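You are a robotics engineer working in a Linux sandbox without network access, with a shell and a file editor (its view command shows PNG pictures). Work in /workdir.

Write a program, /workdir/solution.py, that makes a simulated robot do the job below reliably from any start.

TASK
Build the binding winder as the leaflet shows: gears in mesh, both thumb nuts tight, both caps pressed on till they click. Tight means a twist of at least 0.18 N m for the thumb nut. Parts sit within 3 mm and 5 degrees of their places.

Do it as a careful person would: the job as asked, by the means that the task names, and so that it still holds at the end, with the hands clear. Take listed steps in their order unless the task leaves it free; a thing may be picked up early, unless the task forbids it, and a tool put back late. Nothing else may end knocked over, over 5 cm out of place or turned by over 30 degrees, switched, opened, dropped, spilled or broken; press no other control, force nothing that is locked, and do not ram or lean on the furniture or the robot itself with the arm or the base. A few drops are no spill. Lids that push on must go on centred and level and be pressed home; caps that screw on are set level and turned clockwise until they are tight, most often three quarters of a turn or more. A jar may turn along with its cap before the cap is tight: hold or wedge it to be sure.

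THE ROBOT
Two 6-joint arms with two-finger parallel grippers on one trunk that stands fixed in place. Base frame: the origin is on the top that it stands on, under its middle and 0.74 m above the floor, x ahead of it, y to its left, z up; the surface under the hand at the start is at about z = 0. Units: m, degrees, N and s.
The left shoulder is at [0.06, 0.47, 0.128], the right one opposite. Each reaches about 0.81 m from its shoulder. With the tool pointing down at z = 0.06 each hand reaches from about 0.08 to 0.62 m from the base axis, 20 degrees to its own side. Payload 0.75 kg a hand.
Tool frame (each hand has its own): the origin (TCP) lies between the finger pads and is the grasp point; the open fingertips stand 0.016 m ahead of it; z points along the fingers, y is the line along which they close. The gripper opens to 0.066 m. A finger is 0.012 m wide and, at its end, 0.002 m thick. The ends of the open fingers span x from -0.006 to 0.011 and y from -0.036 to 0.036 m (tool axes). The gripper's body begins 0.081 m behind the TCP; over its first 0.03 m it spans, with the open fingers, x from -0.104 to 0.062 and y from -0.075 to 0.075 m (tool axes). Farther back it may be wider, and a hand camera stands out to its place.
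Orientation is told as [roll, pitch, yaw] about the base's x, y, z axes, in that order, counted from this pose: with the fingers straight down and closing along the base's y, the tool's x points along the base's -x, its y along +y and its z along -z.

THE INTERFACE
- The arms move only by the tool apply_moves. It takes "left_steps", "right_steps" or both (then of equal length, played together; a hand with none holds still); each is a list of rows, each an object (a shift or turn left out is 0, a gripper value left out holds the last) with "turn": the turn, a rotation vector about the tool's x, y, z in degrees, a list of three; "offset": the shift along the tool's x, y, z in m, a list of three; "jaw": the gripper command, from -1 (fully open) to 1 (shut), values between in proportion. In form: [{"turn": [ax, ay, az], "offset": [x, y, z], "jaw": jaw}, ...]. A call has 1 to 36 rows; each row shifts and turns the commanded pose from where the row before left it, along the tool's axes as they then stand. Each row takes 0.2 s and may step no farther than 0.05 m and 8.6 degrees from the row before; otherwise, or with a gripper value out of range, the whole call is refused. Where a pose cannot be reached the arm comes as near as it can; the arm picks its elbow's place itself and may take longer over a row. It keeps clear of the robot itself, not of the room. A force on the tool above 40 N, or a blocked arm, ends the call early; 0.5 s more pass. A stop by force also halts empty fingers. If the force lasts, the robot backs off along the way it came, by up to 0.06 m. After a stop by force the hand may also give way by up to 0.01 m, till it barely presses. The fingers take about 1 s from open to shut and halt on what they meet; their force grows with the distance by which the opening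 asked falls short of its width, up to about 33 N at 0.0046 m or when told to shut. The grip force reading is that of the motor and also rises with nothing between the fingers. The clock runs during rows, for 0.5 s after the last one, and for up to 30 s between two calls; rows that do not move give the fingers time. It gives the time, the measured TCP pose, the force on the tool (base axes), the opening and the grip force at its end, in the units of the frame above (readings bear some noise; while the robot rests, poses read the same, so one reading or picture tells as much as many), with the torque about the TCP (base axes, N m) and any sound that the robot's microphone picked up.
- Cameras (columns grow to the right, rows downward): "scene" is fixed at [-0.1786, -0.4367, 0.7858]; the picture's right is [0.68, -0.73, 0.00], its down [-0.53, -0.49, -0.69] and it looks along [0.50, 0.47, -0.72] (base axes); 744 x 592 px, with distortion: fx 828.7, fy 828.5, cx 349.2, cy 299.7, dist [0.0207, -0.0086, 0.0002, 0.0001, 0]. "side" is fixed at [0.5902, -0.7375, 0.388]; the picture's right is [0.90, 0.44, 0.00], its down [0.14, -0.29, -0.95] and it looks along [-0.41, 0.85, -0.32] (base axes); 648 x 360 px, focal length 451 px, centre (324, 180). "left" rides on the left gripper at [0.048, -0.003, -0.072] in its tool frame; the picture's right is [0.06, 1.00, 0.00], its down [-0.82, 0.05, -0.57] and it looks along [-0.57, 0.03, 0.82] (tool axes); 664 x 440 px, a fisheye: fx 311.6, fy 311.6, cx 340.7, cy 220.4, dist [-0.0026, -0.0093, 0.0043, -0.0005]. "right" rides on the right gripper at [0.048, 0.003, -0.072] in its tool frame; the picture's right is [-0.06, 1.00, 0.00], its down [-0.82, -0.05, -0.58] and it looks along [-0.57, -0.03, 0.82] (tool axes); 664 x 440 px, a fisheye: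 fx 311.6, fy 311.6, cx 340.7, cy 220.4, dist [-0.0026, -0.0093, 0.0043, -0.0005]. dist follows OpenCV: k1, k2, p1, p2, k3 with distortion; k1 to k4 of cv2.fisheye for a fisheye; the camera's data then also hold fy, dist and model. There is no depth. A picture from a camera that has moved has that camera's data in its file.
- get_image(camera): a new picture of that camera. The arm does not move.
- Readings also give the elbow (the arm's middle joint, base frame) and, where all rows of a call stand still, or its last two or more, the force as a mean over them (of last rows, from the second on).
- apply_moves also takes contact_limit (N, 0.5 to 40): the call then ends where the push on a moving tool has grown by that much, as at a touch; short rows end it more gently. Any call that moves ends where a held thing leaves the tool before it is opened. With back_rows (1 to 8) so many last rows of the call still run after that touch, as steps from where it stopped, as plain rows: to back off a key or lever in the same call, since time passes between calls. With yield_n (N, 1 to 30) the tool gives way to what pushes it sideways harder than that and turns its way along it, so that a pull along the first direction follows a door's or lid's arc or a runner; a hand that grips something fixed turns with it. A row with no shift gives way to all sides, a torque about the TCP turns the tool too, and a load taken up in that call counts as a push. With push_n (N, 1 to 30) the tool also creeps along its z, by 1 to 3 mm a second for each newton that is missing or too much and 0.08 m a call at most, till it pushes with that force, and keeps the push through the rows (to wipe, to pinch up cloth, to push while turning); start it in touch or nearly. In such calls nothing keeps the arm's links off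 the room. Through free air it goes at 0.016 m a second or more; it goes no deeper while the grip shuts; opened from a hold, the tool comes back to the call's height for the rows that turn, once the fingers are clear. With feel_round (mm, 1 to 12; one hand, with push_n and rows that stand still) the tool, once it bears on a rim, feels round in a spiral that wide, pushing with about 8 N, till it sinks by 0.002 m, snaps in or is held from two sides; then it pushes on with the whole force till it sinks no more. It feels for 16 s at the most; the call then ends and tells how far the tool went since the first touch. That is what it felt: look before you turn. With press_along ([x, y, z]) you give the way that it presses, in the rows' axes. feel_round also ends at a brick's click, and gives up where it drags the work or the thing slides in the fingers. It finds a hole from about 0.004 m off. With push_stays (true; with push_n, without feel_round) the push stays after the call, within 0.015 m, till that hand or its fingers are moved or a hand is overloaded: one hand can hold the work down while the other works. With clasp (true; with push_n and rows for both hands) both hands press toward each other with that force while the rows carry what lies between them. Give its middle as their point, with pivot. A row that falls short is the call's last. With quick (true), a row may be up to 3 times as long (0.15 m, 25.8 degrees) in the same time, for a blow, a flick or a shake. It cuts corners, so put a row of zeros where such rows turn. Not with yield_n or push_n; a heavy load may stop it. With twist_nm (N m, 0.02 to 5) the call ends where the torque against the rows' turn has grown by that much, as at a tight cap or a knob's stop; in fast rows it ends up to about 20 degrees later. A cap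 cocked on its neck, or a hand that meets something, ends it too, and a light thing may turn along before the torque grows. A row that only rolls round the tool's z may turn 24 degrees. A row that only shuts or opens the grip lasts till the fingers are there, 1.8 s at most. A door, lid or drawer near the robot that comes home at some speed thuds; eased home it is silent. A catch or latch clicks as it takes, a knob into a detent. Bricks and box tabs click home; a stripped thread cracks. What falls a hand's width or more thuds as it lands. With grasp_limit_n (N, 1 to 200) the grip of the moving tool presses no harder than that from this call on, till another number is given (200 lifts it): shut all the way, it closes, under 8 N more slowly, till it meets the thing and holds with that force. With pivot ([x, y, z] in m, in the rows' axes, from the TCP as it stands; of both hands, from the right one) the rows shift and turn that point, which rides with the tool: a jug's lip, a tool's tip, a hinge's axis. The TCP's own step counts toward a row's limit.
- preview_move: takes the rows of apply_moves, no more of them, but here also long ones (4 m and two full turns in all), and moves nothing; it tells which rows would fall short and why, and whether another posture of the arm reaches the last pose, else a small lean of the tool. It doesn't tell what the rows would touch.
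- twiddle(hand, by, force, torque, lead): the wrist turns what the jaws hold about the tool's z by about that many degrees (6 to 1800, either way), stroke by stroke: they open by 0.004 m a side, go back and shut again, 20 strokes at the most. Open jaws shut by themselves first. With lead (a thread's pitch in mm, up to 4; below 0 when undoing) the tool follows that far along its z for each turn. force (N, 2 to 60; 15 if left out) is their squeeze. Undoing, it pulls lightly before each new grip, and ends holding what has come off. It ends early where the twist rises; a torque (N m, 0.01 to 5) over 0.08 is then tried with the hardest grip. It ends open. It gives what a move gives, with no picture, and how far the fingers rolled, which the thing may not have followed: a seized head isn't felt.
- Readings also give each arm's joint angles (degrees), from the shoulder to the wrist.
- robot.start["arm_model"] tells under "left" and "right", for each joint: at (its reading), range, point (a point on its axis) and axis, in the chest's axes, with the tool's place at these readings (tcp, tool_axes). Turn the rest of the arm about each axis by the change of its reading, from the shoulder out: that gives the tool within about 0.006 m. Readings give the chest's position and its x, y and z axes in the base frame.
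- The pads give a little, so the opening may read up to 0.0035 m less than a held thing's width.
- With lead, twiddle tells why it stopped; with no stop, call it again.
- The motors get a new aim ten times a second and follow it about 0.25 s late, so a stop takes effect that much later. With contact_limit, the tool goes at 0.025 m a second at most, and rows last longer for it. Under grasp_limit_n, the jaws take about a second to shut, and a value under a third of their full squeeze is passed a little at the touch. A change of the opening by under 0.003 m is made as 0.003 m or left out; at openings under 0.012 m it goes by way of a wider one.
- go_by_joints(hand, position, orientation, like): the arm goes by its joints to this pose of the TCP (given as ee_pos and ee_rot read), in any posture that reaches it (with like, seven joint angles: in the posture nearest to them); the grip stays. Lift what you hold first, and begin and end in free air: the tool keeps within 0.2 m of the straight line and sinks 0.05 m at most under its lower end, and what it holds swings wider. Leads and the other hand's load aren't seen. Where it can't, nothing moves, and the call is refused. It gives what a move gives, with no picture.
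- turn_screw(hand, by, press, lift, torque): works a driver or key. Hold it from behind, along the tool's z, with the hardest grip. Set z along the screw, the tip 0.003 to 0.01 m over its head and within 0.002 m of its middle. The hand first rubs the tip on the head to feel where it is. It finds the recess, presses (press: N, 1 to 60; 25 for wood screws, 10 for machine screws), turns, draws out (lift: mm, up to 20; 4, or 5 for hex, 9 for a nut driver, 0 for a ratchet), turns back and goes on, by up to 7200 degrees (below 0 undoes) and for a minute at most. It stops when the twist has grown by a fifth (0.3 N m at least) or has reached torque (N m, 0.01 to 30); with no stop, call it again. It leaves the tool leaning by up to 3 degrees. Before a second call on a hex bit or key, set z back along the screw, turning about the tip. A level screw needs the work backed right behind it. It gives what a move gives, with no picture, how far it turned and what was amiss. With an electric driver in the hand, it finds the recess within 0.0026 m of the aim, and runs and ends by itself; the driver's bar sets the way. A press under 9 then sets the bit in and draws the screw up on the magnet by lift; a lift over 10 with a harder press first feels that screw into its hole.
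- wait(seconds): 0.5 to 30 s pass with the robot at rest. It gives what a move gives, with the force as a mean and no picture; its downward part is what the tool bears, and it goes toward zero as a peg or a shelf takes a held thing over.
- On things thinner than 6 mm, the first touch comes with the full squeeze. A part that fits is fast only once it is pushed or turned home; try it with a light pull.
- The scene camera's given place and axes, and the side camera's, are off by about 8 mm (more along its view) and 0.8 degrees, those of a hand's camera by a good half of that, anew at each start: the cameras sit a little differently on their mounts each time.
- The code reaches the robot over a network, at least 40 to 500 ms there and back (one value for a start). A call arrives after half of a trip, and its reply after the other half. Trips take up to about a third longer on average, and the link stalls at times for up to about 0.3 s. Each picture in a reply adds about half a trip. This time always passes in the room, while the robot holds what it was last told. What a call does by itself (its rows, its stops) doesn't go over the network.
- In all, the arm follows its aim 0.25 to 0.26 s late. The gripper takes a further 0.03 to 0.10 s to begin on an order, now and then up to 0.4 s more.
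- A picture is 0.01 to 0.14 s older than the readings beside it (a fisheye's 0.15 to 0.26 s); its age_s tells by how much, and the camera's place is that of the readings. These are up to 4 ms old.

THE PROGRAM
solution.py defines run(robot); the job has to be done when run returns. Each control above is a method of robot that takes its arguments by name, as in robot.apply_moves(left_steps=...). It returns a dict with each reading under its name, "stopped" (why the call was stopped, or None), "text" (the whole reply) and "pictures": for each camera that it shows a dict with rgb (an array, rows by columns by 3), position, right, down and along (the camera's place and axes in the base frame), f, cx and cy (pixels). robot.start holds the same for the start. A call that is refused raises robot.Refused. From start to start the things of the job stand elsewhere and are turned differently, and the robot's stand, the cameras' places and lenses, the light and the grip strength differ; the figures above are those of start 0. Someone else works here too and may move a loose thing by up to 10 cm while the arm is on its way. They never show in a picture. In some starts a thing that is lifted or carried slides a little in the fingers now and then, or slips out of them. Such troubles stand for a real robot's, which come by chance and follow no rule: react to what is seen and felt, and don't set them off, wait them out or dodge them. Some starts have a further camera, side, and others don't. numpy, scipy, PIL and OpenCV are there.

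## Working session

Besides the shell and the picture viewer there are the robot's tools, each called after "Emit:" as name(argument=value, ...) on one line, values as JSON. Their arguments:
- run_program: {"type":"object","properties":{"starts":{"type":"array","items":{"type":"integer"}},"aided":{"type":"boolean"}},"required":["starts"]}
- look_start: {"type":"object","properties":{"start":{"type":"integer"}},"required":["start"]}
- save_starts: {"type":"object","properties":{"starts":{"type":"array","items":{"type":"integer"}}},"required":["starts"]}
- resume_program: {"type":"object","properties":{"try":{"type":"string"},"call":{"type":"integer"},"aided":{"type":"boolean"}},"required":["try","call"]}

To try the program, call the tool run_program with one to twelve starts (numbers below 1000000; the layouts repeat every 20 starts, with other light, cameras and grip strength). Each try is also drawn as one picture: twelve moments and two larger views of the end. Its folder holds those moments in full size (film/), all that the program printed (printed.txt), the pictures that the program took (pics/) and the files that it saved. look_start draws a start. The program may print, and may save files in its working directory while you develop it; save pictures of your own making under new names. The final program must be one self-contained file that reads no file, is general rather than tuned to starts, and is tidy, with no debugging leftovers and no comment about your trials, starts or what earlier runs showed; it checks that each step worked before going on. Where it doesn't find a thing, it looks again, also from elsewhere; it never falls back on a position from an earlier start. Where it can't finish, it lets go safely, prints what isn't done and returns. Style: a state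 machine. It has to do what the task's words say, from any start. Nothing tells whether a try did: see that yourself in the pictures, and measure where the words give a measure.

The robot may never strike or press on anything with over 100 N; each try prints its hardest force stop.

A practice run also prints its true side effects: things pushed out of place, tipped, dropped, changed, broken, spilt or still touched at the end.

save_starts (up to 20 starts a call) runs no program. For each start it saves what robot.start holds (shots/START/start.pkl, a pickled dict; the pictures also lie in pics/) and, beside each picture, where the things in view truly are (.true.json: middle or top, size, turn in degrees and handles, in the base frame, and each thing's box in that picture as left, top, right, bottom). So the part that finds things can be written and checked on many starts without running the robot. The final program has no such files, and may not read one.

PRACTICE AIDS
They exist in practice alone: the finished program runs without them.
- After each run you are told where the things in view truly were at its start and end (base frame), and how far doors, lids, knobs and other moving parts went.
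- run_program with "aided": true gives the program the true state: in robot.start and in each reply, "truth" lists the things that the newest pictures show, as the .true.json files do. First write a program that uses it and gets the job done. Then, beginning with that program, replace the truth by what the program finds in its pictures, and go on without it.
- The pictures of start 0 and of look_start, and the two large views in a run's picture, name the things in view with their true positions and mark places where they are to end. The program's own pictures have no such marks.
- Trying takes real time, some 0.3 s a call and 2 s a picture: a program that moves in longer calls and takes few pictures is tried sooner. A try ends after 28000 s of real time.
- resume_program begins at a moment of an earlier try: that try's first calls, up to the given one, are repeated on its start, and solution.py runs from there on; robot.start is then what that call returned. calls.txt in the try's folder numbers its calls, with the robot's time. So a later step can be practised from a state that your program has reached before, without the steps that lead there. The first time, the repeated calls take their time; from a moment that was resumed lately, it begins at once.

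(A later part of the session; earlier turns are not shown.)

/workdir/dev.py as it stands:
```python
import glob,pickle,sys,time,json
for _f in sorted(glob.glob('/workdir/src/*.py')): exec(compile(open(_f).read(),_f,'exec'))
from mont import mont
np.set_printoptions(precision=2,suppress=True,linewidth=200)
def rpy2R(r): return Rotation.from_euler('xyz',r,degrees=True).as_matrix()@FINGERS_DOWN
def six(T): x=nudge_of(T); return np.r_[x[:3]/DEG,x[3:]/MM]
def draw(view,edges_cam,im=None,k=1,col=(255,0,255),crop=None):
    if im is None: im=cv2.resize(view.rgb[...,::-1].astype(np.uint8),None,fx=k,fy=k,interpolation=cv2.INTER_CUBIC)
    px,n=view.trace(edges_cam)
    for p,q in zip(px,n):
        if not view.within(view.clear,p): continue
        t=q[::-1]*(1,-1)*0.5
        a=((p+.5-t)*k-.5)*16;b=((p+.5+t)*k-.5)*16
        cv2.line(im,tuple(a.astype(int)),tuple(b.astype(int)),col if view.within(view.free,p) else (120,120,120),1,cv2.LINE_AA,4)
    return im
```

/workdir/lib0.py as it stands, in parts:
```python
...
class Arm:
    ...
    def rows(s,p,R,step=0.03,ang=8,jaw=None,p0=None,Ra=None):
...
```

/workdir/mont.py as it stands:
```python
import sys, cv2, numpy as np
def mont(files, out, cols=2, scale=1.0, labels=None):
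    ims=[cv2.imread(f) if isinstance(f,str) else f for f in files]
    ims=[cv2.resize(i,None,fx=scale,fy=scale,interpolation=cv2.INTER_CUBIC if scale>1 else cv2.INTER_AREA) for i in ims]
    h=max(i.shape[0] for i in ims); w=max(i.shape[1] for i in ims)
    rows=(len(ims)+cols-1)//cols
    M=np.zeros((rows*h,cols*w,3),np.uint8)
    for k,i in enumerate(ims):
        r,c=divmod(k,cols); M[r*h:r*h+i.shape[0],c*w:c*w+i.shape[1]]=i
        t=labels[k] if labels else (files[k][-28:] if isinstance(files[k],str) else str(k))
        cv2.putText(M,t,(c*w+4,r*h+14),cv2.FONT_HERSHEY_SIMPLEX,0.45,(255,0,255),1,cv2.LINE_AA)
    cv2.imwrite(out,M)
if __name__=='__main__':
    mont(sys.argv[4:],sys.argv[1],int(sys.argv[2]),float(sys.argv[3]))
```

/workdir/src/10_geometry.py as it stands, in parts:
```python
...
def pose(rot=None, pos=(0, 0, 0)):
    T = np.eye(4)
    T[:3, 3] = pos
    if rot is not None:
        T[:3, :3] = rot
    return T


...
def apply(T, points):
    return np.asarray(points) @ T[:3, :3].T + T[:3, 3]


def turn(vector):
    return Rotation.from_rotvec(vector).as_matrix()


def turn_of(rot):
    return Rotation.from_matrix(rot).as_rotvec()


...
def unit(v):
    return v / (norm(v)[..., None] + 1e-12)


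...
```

```bash
cd /workdir; cat > an3.py <<'E'
from dev import *
D=pickle.load(open('runs/005_start6/log.pkl','rb'));L=D['log']
J6=[0,1,3,4,5,6]
class Chain:
    def __init__(s,m):
        s.at=np.radians(m['at'])[J6];s.pt=np.array(m['point'])[J6]+[0,0,.128];s.ax=unit(np.array(m['axis'])[J6]);u,_,v=np.linalg.svd(np.array(m['tool_axes']).T);s.T=pose(u@v,np.array(m['tcp'])+[0,0,.128])
    def fk(s,q):
        T=np.eye(4);P=[];A=[]
        for p,a,d in zip(s.pt,s.ax,q-s.at):
            P.append(apply(T,p));A.append(T[:3,:3]@a);R=turn(a*d);T=T@pose(R,p-R@p)
        T=T@s.T;P=np.array(P);A=np.array(A);return T,np.r_[A.T,np.cross(A,T[:3,3]-P).T]
    def ik(s,T,q):
        for _ in range(6):
            F,J=s.fk(q);q=q+np.linalg.solve(J,np.r_[turn_of(T[:3,:3]@F[:3,:3].T),T[:3,3]-F[:3,3]])
        return q
ch=Chain(D['model']['left'])
import matplotlib
E
python3 -c "import matplotlib" 2>&1; sed -i '$d' an3.py; cat >> an3.py <<'E'
prev=None;rows=[]
for i,l in enumerate(L):
    r=l['read'];q=np.radians(r['left_joint angles'])[J6];T=pose(rpy2R(r['left_ee_rot']),r['left_ee_pos']);q=ch.ik(T,q);qc=ch.ik(pose(l['R'],l['p']),q)
    J=ch.fk(q)[1];tau=J.T@np.r_[r['left_torque'],r['left_wrist_force']]
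    rows.append((q/DEG,qc/DEG,tau))
    if i<25 or i>=len(L)-38 and (l['tag']!='press' or i%2) or 44<i<64 and i%2: print(i,l['tag'],r['clock'],l['p']*1000,(T[:3,3]-l['p'])*1000,'dq',(qc-q)/DEG,np.array(r['left_wrist_force']),(r['stopped'] or '')[:60],r['text'].split('chest axes')[1][55:] if 'push' in l['tag'] else '')
q,qc,tau=[np.array(a) for a in zip(*rows)]
k=slice(1,124)
for j in range(6):
    o=(qc-q)[k,j];c=np.polyfit(o,tau[k,j],1);dq=np.diff(q[:,j])[0:123]
    print(j,'k Nm/deg',c,'res',np.std(np.polyval(c,o)-tau[k,j]).round(3),'up',o[dq>.15].mean().round(2),o[dq>.15].std().round(2),'down',o[dq<-.15].mean().round(2),o[dq<-.15].std().round(2))
E
python3 an3.py
```

```text
Traceback (most recent call last):
  File "<string>", line 1, in <module>
    import matplotlib
ModuleNotFoundError: No module named 'matplotlib'
0 start 0.0 [363.5 204.7 227.6] [0. 0. 0.] dq [ 0. -0.  0.  0.  0.  0.] [-0.2 -1.  -0.8]  
1  2.0 [300. 100. 120.] [ 0.8 -0.6  4.4] dq [ 0.03  0.36  0.32  0.03 -0.18  0.12] [ 0.5 -1.3  3.4]  
2 wait 3.2 [300. 100. 120.] [ 0.6 -0.2  3.3] dq [0.04 0.39 0.06 0.03 0.05 0.03] [ 1.3 -1.5  3.5]  
3 wait 5.9 [300. 100. 120.] [ 0.5 -0.1  2.5] dq [ 0.01  0.32  0.    0.09  0.09 -0.01] [ 1.6 -1.2  2.5]  
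4 wait 11.6 [300. 100. 120.] [0.1 0.2 1.5] dq [-0.    0.27 -0.12  0.06  0.12  0.08] [-0.2  2.9  0.3]  
5 ax0 12.5 [302. 100. 120.] [-1.8  0.2  1. ] dq [-0.23  0.39 -0.4   0.12  0.2  -0.16] [-4.8  5.4 -0.4]  
6 ax0 13.4 [304. 100. 120.] [-2.3  0.7  0. ] dq [-0.24  0.38 -0.58  0.09  0.26 -0.26] [-5.3  8.5 -2.4]  
7 ax0 14.4 [306. 100. 120.] [-2.1  0.8  0.3] dq [-0.21  0.4  -0.54  0.09  0.2  -0.13] [-4.9  9.  -3.4]  
8 ax0 15.3 [308. 100. 120.] [-1.9  0.2  0.9] dq [-0.26  0.35 -0.35  0.17  0.12 -0.21] [-5.3  8.3 -2.1]  
9 ax0 16.2 [310. 100. 120.] [-2.2 -0.1  1.2] dq [-0.28  0.31 -0.24  0.09 -0.02 -0.2 ] [-5.7  8.8 -2.6]  
10 ax0 17.1 [312. 100. 120.] [-1.8 -0.5  1.5] dq [-0.26  0.22 -0.04  0.09 -0.12 -0.18] [-5.2  8.  -1.5]  
11 ax0 18.0 [314. 100. 120.] [-1.3  0.   1.8] dq [-0.17  0.26 -0.05  0.08 -0.16 -0.09] [-6.2  8.2 -3.1]  
12 ax0 18.9 [316. 100. 120.] [-1.9  0.5  1.1] dq [-0.23  0.32 -0.27  0.14 -0.07 -0.16] [-4.8  9.1 -1.9]  
13 ax0 19.8 [318. 100. 120.] [-2.   1.   1.3] dq [-0.17  0.47 -0.47  0.08  0.06 -0.09] [-6.6  8.8 -2.5]  
14 wait 21.0 [318. 100. 120.] [-1.7  0.9  1.4] dq [-0.15  0.43 -0.39  0.08  0.02 -0.07] [-6.   7.  -2.7]  
15 ax0 21.9 [316. 100. 120.] [0.3 0.8 1.5] dq [ 0.05  0.2  -0.01  0.08 -0.13  0.13] [-4.7  7.1 -2.9]  
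16 ax0 22.9 [314. 100. 120.] [2.3 0.7 1.5] dq [ 0.26 -0.03  0.35  0.08 -0.26  0.24] [-1.1  1.7  0.5]  
17 ax0 23.8 [312. 100. 120.] [ 2.6 -0.6  1.6] dq [ 0.19 -0.26  0.72  0.08 -0.4   0.17] [ 2.1 -2.2  1.3]  
18 ax0 24.7 [310. 100. 120.] [ 2.1 -0.8 -0.5] dq [ 0.11 -0.48  0.64  0.12 -0.33  0.09] [ 3.8 -5.5  2.2]  
19 ax0 25.6 [308. 100. 120.] [ 2.2 -0.2 -2.9] dq [ 0.16 -0.66  0.44  0.15 -0.17  0.12] [ 4.8 -7.3  2. ]  
20 ax0 26.6 [306. 100. 120.] [ 2.5 -0.4 -3.7] dq [ 0.19 -0.85  0.57  0.12 -0.25  0.16] [ 5.5 -7.8  0.7]  
21 ax0 27.5 [304. 100. 120.] [ 2.5 -0.8 -4.9] dq [ 0.18 -1.06  0.66  0.08 -0.26  0.06] [ 6.7 -8.2  1.2]  
22 ax0 28.4 [302. 100. 120.] [ 1.8 -1.2 -6.7] dq [ 0.06 -1.29  0.65  0.11 -0.25  0.04] [ 6.8 -9.5  0.5]  
23 ax0 29.3 [300. 100. 120.] [ 2.4 -1.3 -6.6] dq [ 0.12 -1.36  0.77  0.11 -0.3   0.1 ] [ 7.3 -9.5  1.1]  
24 wait 30.5 [300. 100. 120.] [ 2.2 -1.2 -6.5] dq [ 0.11 -1.32  0.73  0.1  -0.3   0.08] [ 7.2 -9.4 -0.3]  
45 ax2 50.3 [300. 100. 122.] [0.8 1.8 0.3] dq [ 0.14  0.29 -0.38  0.17  0.2   0.1 ] [-5.3  7.4 -2.5]  
47 ax2 52.2 [300. 100. 126.] [-0.1  1.7 -2.1] dq [ 0.04  0.02 -0.44  0.17  0.17 -0.  ] [-5.   7.3 -2.3]  
49 ax2 54.1 [300. 100. 130.] [ 0.4  1.1 -2.2] dq [ 0.05 -0.13 -0.24  0.17  0.11  0.01] [-3.3  6.4 -4.1]  
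51 ax2 55.9 [300. 100. 134.] [-0.1  1.8 -5.2] dq [ 0.04 -0.33 -0.53  0.16  0.24  0.01] [-2.   2.9 -3.5]  
53 ax2 57.8 [300. 100. 138.] [-0.2  1.9 -6.6] dq [ 0.02 -0.4  -0.68  0.22  0.39 -0.03] [-1.6  1.9 -3.4]  
55 ax2 59.9 [300. 100. 136.] [-0.2  1.4 -4. ] dq [ 0.01 -0.33 -0.29  0.16  0.01 -0.03] [ 0.9 -0.6 -0.8]  
57 ax2 61.7 [300. 100. 132.] [ 1.  -0.1 -0.1] dq [ 0.01 -0.2   0.28  0.2  -0.19 -0.03] [ 1.8 -2.8  2.5]  
59 ax2 63.5 [300. 100. 128.] [ 1.5 -0.8  3. ] dq [ 0.02  0.01  0.57  0.2  -0.33 -0.03] [ 3.4 -3.5  2.9]  
61 ax2 65.4 [300. 100. 124.] [ 1.3 -0.5  3.7] dq [ 0.    0.21  0.41  0.23 -0.23 -0.05] [ 2.4 -2.5  4.3]  
63 ax2 67.2 [300. 100. 120.] [ 1.6 -0.7  5. ] dq [ 0.03  0.36  0.44  0.21 -0.19 -0.01] [ 1.5 -1.3  3.3]  
121 rand 124.1 [300.21  95.53 112.28] [-1.01  1.97  0.82] dq [-0.1   0.58 -0.74  0.29  0.35 -0.03] [-5.6  8.9 -1.2]  
122 rand 125.1 [298.68  96.82 102.38] [ 0.82 -0.82 -4.48] dq [ 0.   -0.87  0.46  0.07 -0.22 -0.43] [ 5.5 -8.5  0.5]  
123 rand 126.0 [296.16 104.39 112.98] [ 1.44 -2.29 -5.38] dq [-0.29 -1.09  0.58  0.65  0.05 -0.46] [ 5.3 -9.1 -0.6]  
124 rand 126.9 [294.25 103.37 118.25] [-1.25  1.23 -9.25] dq [-0.12 -0.98 -0.37  0.15  0.11 -0.09] [ 0.4  0.8 -4.2]  
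125 above 128.8 [300. 270.  60.] [ 0.1 -3.4 -1.2] dq [-0.61 -0.63  0.51  0.27 -0.08 -0.96] [ 6.4 -5.9 -1.4]  
126 shut 130.5 [300. 270.  60.] [-0.3 -3.2 -1.4] dq [-0.59 -0.62  0.46  0.2  -0.11 -0.8 ] [ 5.8 -5.8 -0.5]  
127 pre 131.4 [300. 270.  50.] [ 1.6 -4.2  5.1] dq [-0.48  0.49  0.57  0.17 -0.12 -0.58] [-0.1 -0.2  4. ]  
128 contact 134.0 [300. 270.  10.] [ 2.1 -3.2 16.9] dq [-0.28  2.36  1.03  0.16 -2.32 -0.38] [ 0.7 -0.4  3.8] stopped in row 9 (left hand): the force on the tool changed  
129 wait 135.2 [300. 270.  10.] [ 0.4 -1.8 17. ] dq [-0.27  2.37  1.05  0.14 -2.98 -0.36] [-1.8  1.5 -0.9]  
130 zero 136.2 [300. 270.  10.] [ 0.4 -1.8 17. ] dq [-0.27  2.37  1.05  0.14 -2.98 -0.36] [-2.2  1.  -0.7]  
131 up 137.1 [300. 270.  40.] [-3.5  1.1  9.3] dq [-0.35  1.26  0.58  0.17 -2.61 -0.35] [-0.9  0.5 -5.7]  
132 down 138.0 [300. 270.  25.] [ 0.7 -2.  21.7] dq [-0.24  2.97  1.34  0.08 -3.46 -0.09] [ 0.  -1.   3.8]  
133 contact8 140.3 [300. 270.  -0.] [ 2.  -2.7 26.8] dq [-0.18  3.84  1.53  0.07 -4.37 -0.02] [-0.1 -0.9  4.6] stopped in row 7 (left hand): the force on the tool changed  
134 wait 141.5 [300. 270.  -0.] [ 0.6 -1.7 27. ] dq [-0.19  3.79  1.65  0.05 -5.09 -0.03] [-1.2  1.1 -0.5]  
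135 up 142.4 [300. 270.  30.] [-2.4  0.3 19.8] dq [-0.29  2.34  1.7   0.1  -4.88 -0.05] [ 0.2 -0.6 -4.9]  
136 down 143.3 [300. 270.  15.] [ 1.4 -2.6 30.9] dq [-0.25  4.03  2.21  0.1  -5.52 -0.01] [ 0.1 -0.8  3.5]  
137 push5 147.0 [300. 270.  15.] [ 2.1 -2.5 11.7] dq [-0.14  1.57  0.79  0.08 -1.51  0.  ] [ 1.5 -0.9  4.5]  .0001, 1.0]]
138 wait 148.2 [300. 270.  15.] [ 2.1 -2.5 11.7] dq [-0.14  1.57  0.79  0.08 -1.51  0.  ] [ 2.5 -1.8  2.6]  
139 zero 149.2 [300. 270.  15.] [ 2.1 -2.5 11.7] dq [-0.14  1.57  0.79  0.08 -1.51  0.  ] [ 2.6 -2.   2.6]  
140 push20 150.6 [300. 270.  15.] [ 1.9 -4.7 12.1] dq [-0.41  1.62  0.83 -0.05 -1.24 -0.07] [ 0.5 -0.3  0. ] stopped in row 4 (left hand): the force on the tool passed i tops so far: 1, the hardest at 44 N
stopped in row 4 (left hand): the force on the tool passed its limit at 44 N (the readings are from after the stop); the commanded pose is now the measured one
141 wait 151.9 [300. 270.  15.] [ 1.6 -4.3 12.1] dq [-0.36  1.58  0.89 -0.12 -1.48  0.02] [-0.8  0.4 -0.9]  
142 up 152.8 [300. 270.  45.] [-1.6 -0.9  4.7] dq [-0.28  0.55  0.4  -0.06 -1.17  0.05] [-0.5 -0.1 -5.3]  
143 down 153.7 [300. 270.  30.] [ 3.6 -4.8 16.4] dq [-0.22  1.89  1.47 -0.06 -2.01  0.03] [ 1.9 -0.3  4. ]  
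145 press 155.5 [300. 270.  24.] [ 4.1 -5.1 15.4] dq [-0.2   1.73  1.46 -0.07 -1.84  0.05] [ 1.1 -0.9  4.1]  
147 press 157.3 [300. 270.  18.] [ 4.2 -5.  15.4] dq [-0.17  1.79  1.4  -0.07 -1.85  0.08] [ 1.7 -1.   3.3]  
149 press 159.2 [300. 270.  12.] [ 4.1 -5.  15.4] dq [-0.19  1.86  1.32 -0.07 -1.84  0.07] [ 0.7 -1.2  4.3]  
151 press 161.0 [300. 270.   6.] [ 4.4 -4.9 20.7] dq [-0.18  2.66  1.59  0.02 -2.82  0.02] [-5.2  2.9 24.8]  
153 press 163.0 [300. 270.  -0.] [ 4.4 -5.  26.9] dq [-0.18  3.71  1.72 -0.02 -3.73  0.05] [-3.   1.9  4.3] stopped in row 1 (left hand): the force on the tool passed i 
155 press 164.9 [300. 270.  -6.] [ 4.7 -5.4 32.9] dq [-0.19  4.62  2.   -0.03 -4.78 -0.06] [-4.9  4.7 17.5]  
157 press 166.7 [300. 270. -12.] [ 4.9 -5.8 38.6] dq [-0.21  5.6   2.12 -0.06 -5.59 -0.15] [-10.1   7.5  33.2]  
158 up 168.0 [300. 270.  68.] [-0.5 -2.1 19.9] dq [-0.28  2.13  1.83 -0.13 -3.48  0.08] [ 0.2 -0.7 -5.1]  
0 k Nm/deg [-0.39 -0.03] res 0.237 up 0.12 0.09 down -0.13 0.12
1 k Nm/deg [0.41 0.35] res 0.731 up 0.47 0.15 down -1.16 0.1
2 k Nm/deg [-4.25 -0.03] res 1.239 up 0.51 0.16 down -0.57 0.29
3 k Nm/deg [-0.16  0.03] res 0.108 up 0.49 0.14 down 0.06 0.14
4 k Nm/deg [ 3.03 -0.08] res 1.289 up 0.25 0.26 down -0.2 0.15
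5 k Nm/deg [-0.02  0.  ] res 0.023 up 0.09 0.17 down -0.18 0.15
```

```bash
cd /workdir; cat >> dev.py <<'E'
def plot(series,w=600,h=330,title=''):
    im=np.full((h,w,3),255,np.uint8);A=np.vstack([np.c_[x,y] for x,y in series]);lo=A.min(0);hi=A.max(0)+1e-9
    for (x,y),c in zip(series,[(200,0,0),(0,0,220),(0,150,0),(0,0,0),(200,0,200),(0,160,200)]*9):
        P=np.int32(np.c_[40+(np.array(x)-lo[0])/(hi[0]-lo[0])*(w-50),h-20-(np.array(y)-lo[1])/(hi[1]-lo[1])*(h-40)])
        cv2.polylines(im,[P],False,c,1,cv2.LINE_AA);[cv2.circle(im,tuple(map(int,p)),2,c,-1) for p in P]
    for t,p in((f'{hi[1]:.2f}',(0,28)),(f'{lo[1]:.2f}',(0,h-20)),(f'{lo[0]:.2f}',(40,h-4)),(f'{hi[0]:.2f}',(w-60,h-4)),(title,(200,12))):cv2.putText(im,t,p,0,.42,(0,0,0),1,cv2.LINE_AA)
    return im
E
sed -i 's/^    if i<25 or.*$//' an3.py; cat >> an3.py <<'E'
qr=np.array([np.array(l['read']['left_joint angles'])[J6] for l in L])
print((q-qr).std(0))
ims=[]
for j in(0,1,2):
    ims.append(plot([(qc[a:b,j],(qc-qr)[a:b,j]) for a,b in((4,25),(24,45),(44,65))],title=f'o vs qc {j}'))
for j in(0,1,2):
    ims.append(plot([((qc-qr)[a:b,j],tau[a:b,j]) for a,b in((0,25),(24,45),(44,65),(65,125))],title=f'tau vs o {j}'))
for j in(3,4,5):
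    ims.append(plot([(qc[a:b,j],(qc-qr)[a:b,j]) for a,b in((4,25),(24,45),(44,65),(65,85))],title=f'o vs qc {j}'))
mont(ims,'view/a.png',3)
E
python3 an3.py | tail -1
```

```text
[0.03 0.04 0.05 0.04 0.06 0.05]
```

View /workdir/view/a.png

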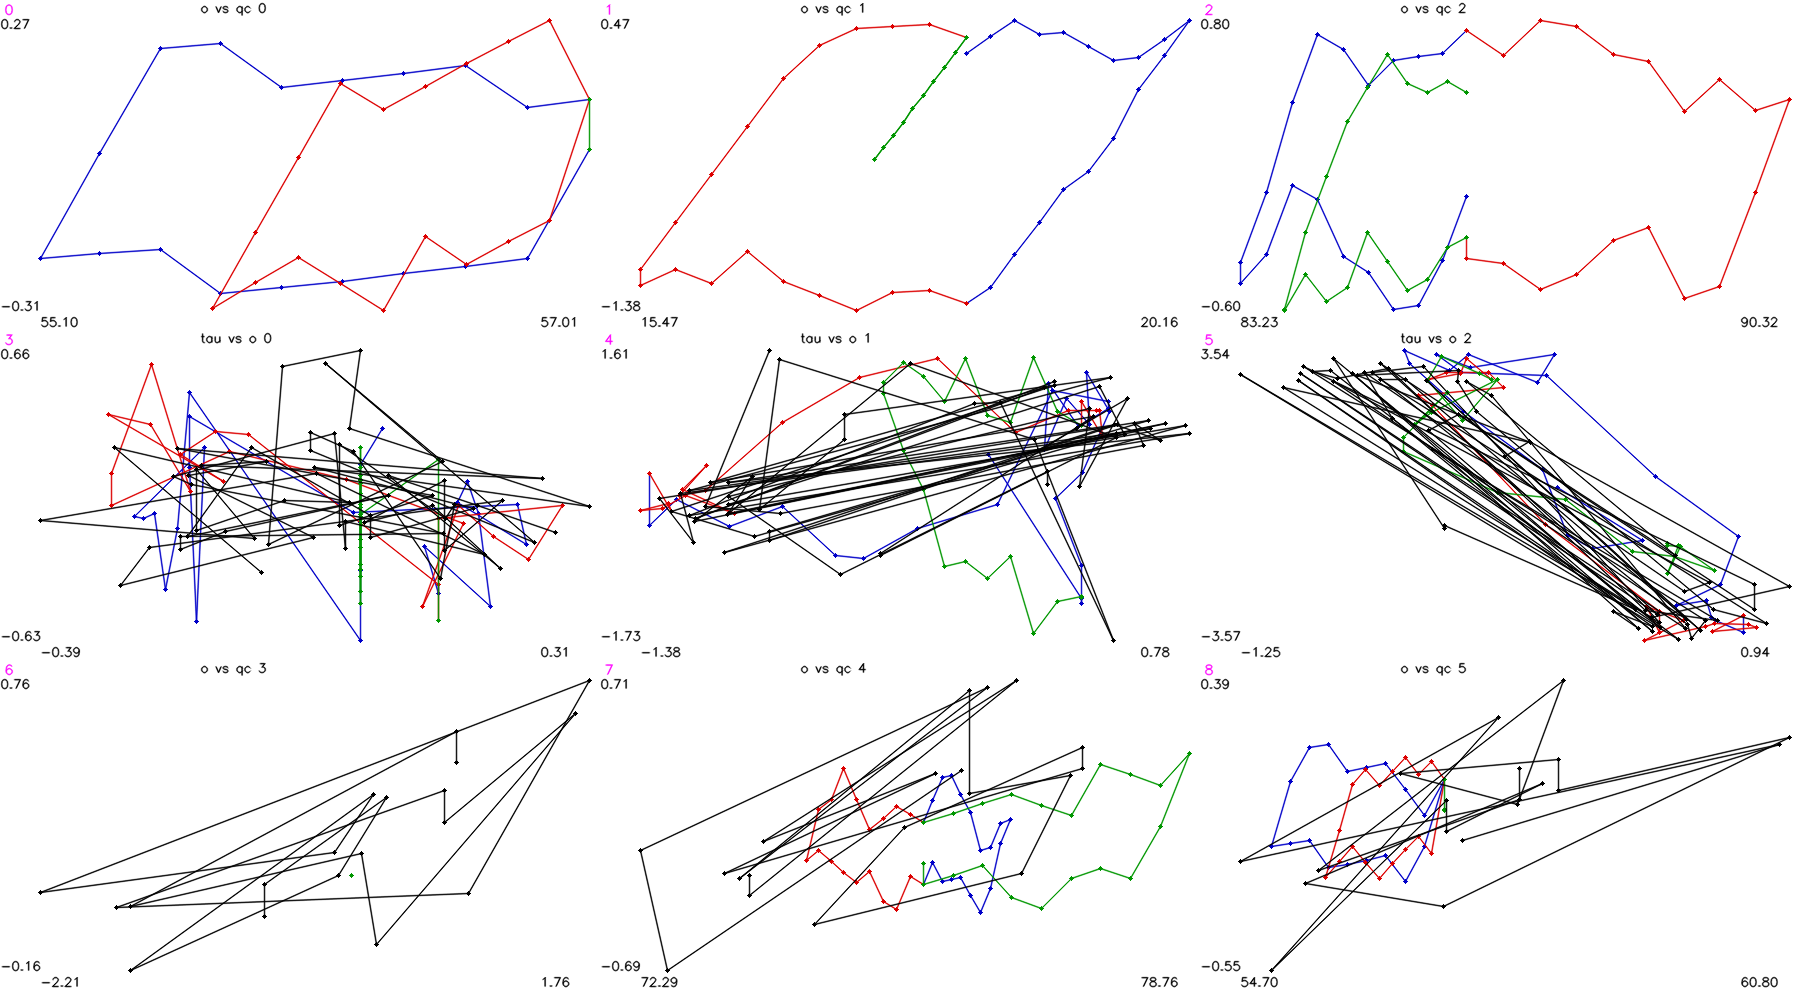

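```bash
cd /workdir; sed -i '/^qr=/,$d' an3.py; cat >> an3.py <<'E'
P=np.array([l['read']['left_ee_pos'] for l in L])*1000
for i,l in enumerate(L):
    if l['tag']=='wait' and i<126: print(i,'dP',P[i]-P[i-1],'dq',q[i]-q[i-1],'o',(qc-q)[i-1])
E
python3 an3.py | tail -19
```

```text
2 dP [-0.2  0.4 -1.1] dq [-0.01 -0.03  0.27 -0.   -0.23  0.09] o [ 0.03  0.36  0.32  0.03 -0.18  0.12]
3 dP [-0.1  0.1 -0.8] dq [ 0.03  0.07  0.06 -0.06 -0.04  0.04] o [0.04 0.39 0.06 0.03 0.05 0.03]
4 dP [-0.4  0.3 -1. ] dq [ 0.01  0.05  0.12  0.03 -0.03 -0.1 ] o [ 0.01  0.32  0.    0.09  0.09 -0.01]
14 dP [ 0.3 -0.1  0.1] dq [-0.02  0.04 -0.09  0.    0.04 -0.02] o [-0.17  0.47 -0.47  0.08  0.06 -0.09]
24 dP [-0.2  0.1  0.1] dq [ 0.01 -0.04  0.04  0.   -0.    0.01] o [ 0.12 -1.36  0.77  0.11 -0.3   0.1 ]
34 dP [0.  0.2 0. ] dq [-0.01 -0.03  0.05 -0.   -0.02 -0.01] o [-0.31 -1.22  0.41  0.12 -0.08 -0.24]
44 dP [ 0.1 -0.2  0.1] dq [ 0.    0.04 -0.08  0.    0.04  0.  ] o [ 0.14  0.41 -0.33  0.17  0.03  0.1 ]
54 dP [ 0.  -0.4  0.4] dq [ 0.   -0.01 -0.07  0.06 -0.01 -0.01] o [ 0.02 -0.4  -0.68  0.22  0.39 -0.03]
64 dP [ 0.   0.1 -0.4] dq [-0.05  0.04  0.02  0.09 -0.   -0.07] o [ 0.03  0.36  0.44  0.21 -0.19 -0.01]
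66 dP [-0.2 -0.3  0.1] dq [ 0.04  0.02 -0.05 -0.    0.03  0.04] o [ 0.3   0.19 -0.15  0.01  0.23  0.13]
72 dP [ 0.3 -0.2  0.5] dq [ 0.01  0.24 -0.46 -0.08  0.53  0.03] o [ 0.12  0.56 -0.84  0.18  0.68  0.1 ]
78 dP [1.2 0.4 0.2] dq [-0.18 -0.01 -0.03  0.06 -0.05 -0.2 ] o [-0.27  0.22 -0.59  0.42  0.28 -0.16]
84 dP [-0.4  0.2 -0.6] dq [ 0.03 -0.04  0.18  0.   -0.14  0.03] o [-0.01 -0.52  0.66  0.53 -0.39 -0.12]
90 dP [-0.2  0.2 -0.3] dq [-0.06 -0.05  0.14  0.15 -0.11 -0.1 ] o [-0.05 -1.07  0.38  0.41 -0.15 -0.28]
96 dP [-0.1  0.4  0.2] dq [-0.09 -0.01 -0.03  0.17  0.15 -0.24] o [-0.04 -0.62 -0.48  0.46  0.79 -0.25]
102 dP [-0.1 -0.3  0.5] dq [ 0.01 -0.04 -0.04  0.05 -0.01 -0.01] o [ 0.07 -0.07 -0.33  0.5  -0.06  0.07]
108 dP [ 0.   0.5 -0.1] dq [ 0.01  0.04 -0.03 -0.11  0.16 -0.06] o [-0.18 -0.86  0.8   0.11  0.01 -0.33]
114 dP [-0.9 -1.   0.5] dq [ 0.07  0.06 -0.18  0.23  0.15  0.03] o [ 0.05  0.53 -0.75  0.45  0.66  0.01]
120 dP [ 0.  -0.4  0.2] dq [-0.03  0.03 -0.09  0.15  0.03 -0.08] o [-0.14  0.63 -1.    0.45  0.18 -0.39]
```

```bash
cd /workdir; ls; wc -l src/*; cat src/10_geometry.py
```

```text
an3.py
ba.py
cal_base.py
cal_base2.py
cal_base3.py
cal_finger.py
cal_kin.py
cal_parts.py
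cal_world.py
cams4.pkl
cams4b.pkl
dev.py
e1.py
e2.py
e3.py
finger.pkl
lib0.py
mont.py
pics
runs
shots
solution.py
src
start0
v0.py
view
world0.py
   85 src/10_geometry.py
  173 src/20_shapes.py
  167 src/30_view.py
  425 total
import itertools

import cv2
import numpy as np
from scipy.spatial.transform import Rotation

MM = 0.001
DEG = np.pi / 180
UP = np.array([0.0, 0.0, 1.0])
FINGERS_DOWN = np.diag([-1.0, 1.0, -1.0])


# ---------------------------------------------------------------- geometry

def pose(rot=None, pos=(0, 0, 0)):
    T = np.eye(4)
    T[:3, 3] = pos
    if rot is not None:
        T[:3, :3] = rot
    return T


def inv(T):
    return pose(T[:3, :3].T, -T[:3, :3].T @ T[:3, 3])


def apply(T, points):
    return np.asarray(points) @ T[:3, :3].T + T[:3, 3]


def turn(vector):
    return Rotation.from_rotvec(vector).as_matrix()


def turn_of(rot):
    return Rotation.from_matrix(rot).as_rotvec()


def nudge(x):
    """The pose of a six-vector: a rotation vector, then a shift."""
    return pose(turn(x[:3]), x[3:6])


def nudge_of(T):
    return np.r_[turn_of(T[:3, :3]), T[:3, 3]]


def upright(x=0.0, y=0.0, z=0.0, yaw=0.0):
    return pose(turn(UP * yaw), (x, y, z))


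def yaw_of(T):
    return np.arctan2(T[1, 0] - T[0, 1], T[0, 0] + T[1, 1])


def tilt_of(T):
    return np.arccos(min(1.0, abs(T[2, 2])))


def wrap(angle, period=2 * np.pi):
    return (angle + period / 2) % period - period / 2


def norm(v):
    return np.linalg.norm(v, axis=-1)


def unit(v):
    return v / (norm(v)[..., None] + 1e-12)


def dot(a, b):
    return (a * b).sum(-1)


def lattice(*axes):
    return np.array(list(itertools.product(*axes)), float)


def stiffness(angles, shifts):
    """The information matrix of a pose known to so many degrees and mm."""
    spread = np.r_[np.broadcast_to(angles, 3) * DEG, np.broadcast_to(shifts, 3) * MM]
    return np.diag(spread ** -2.0)
```

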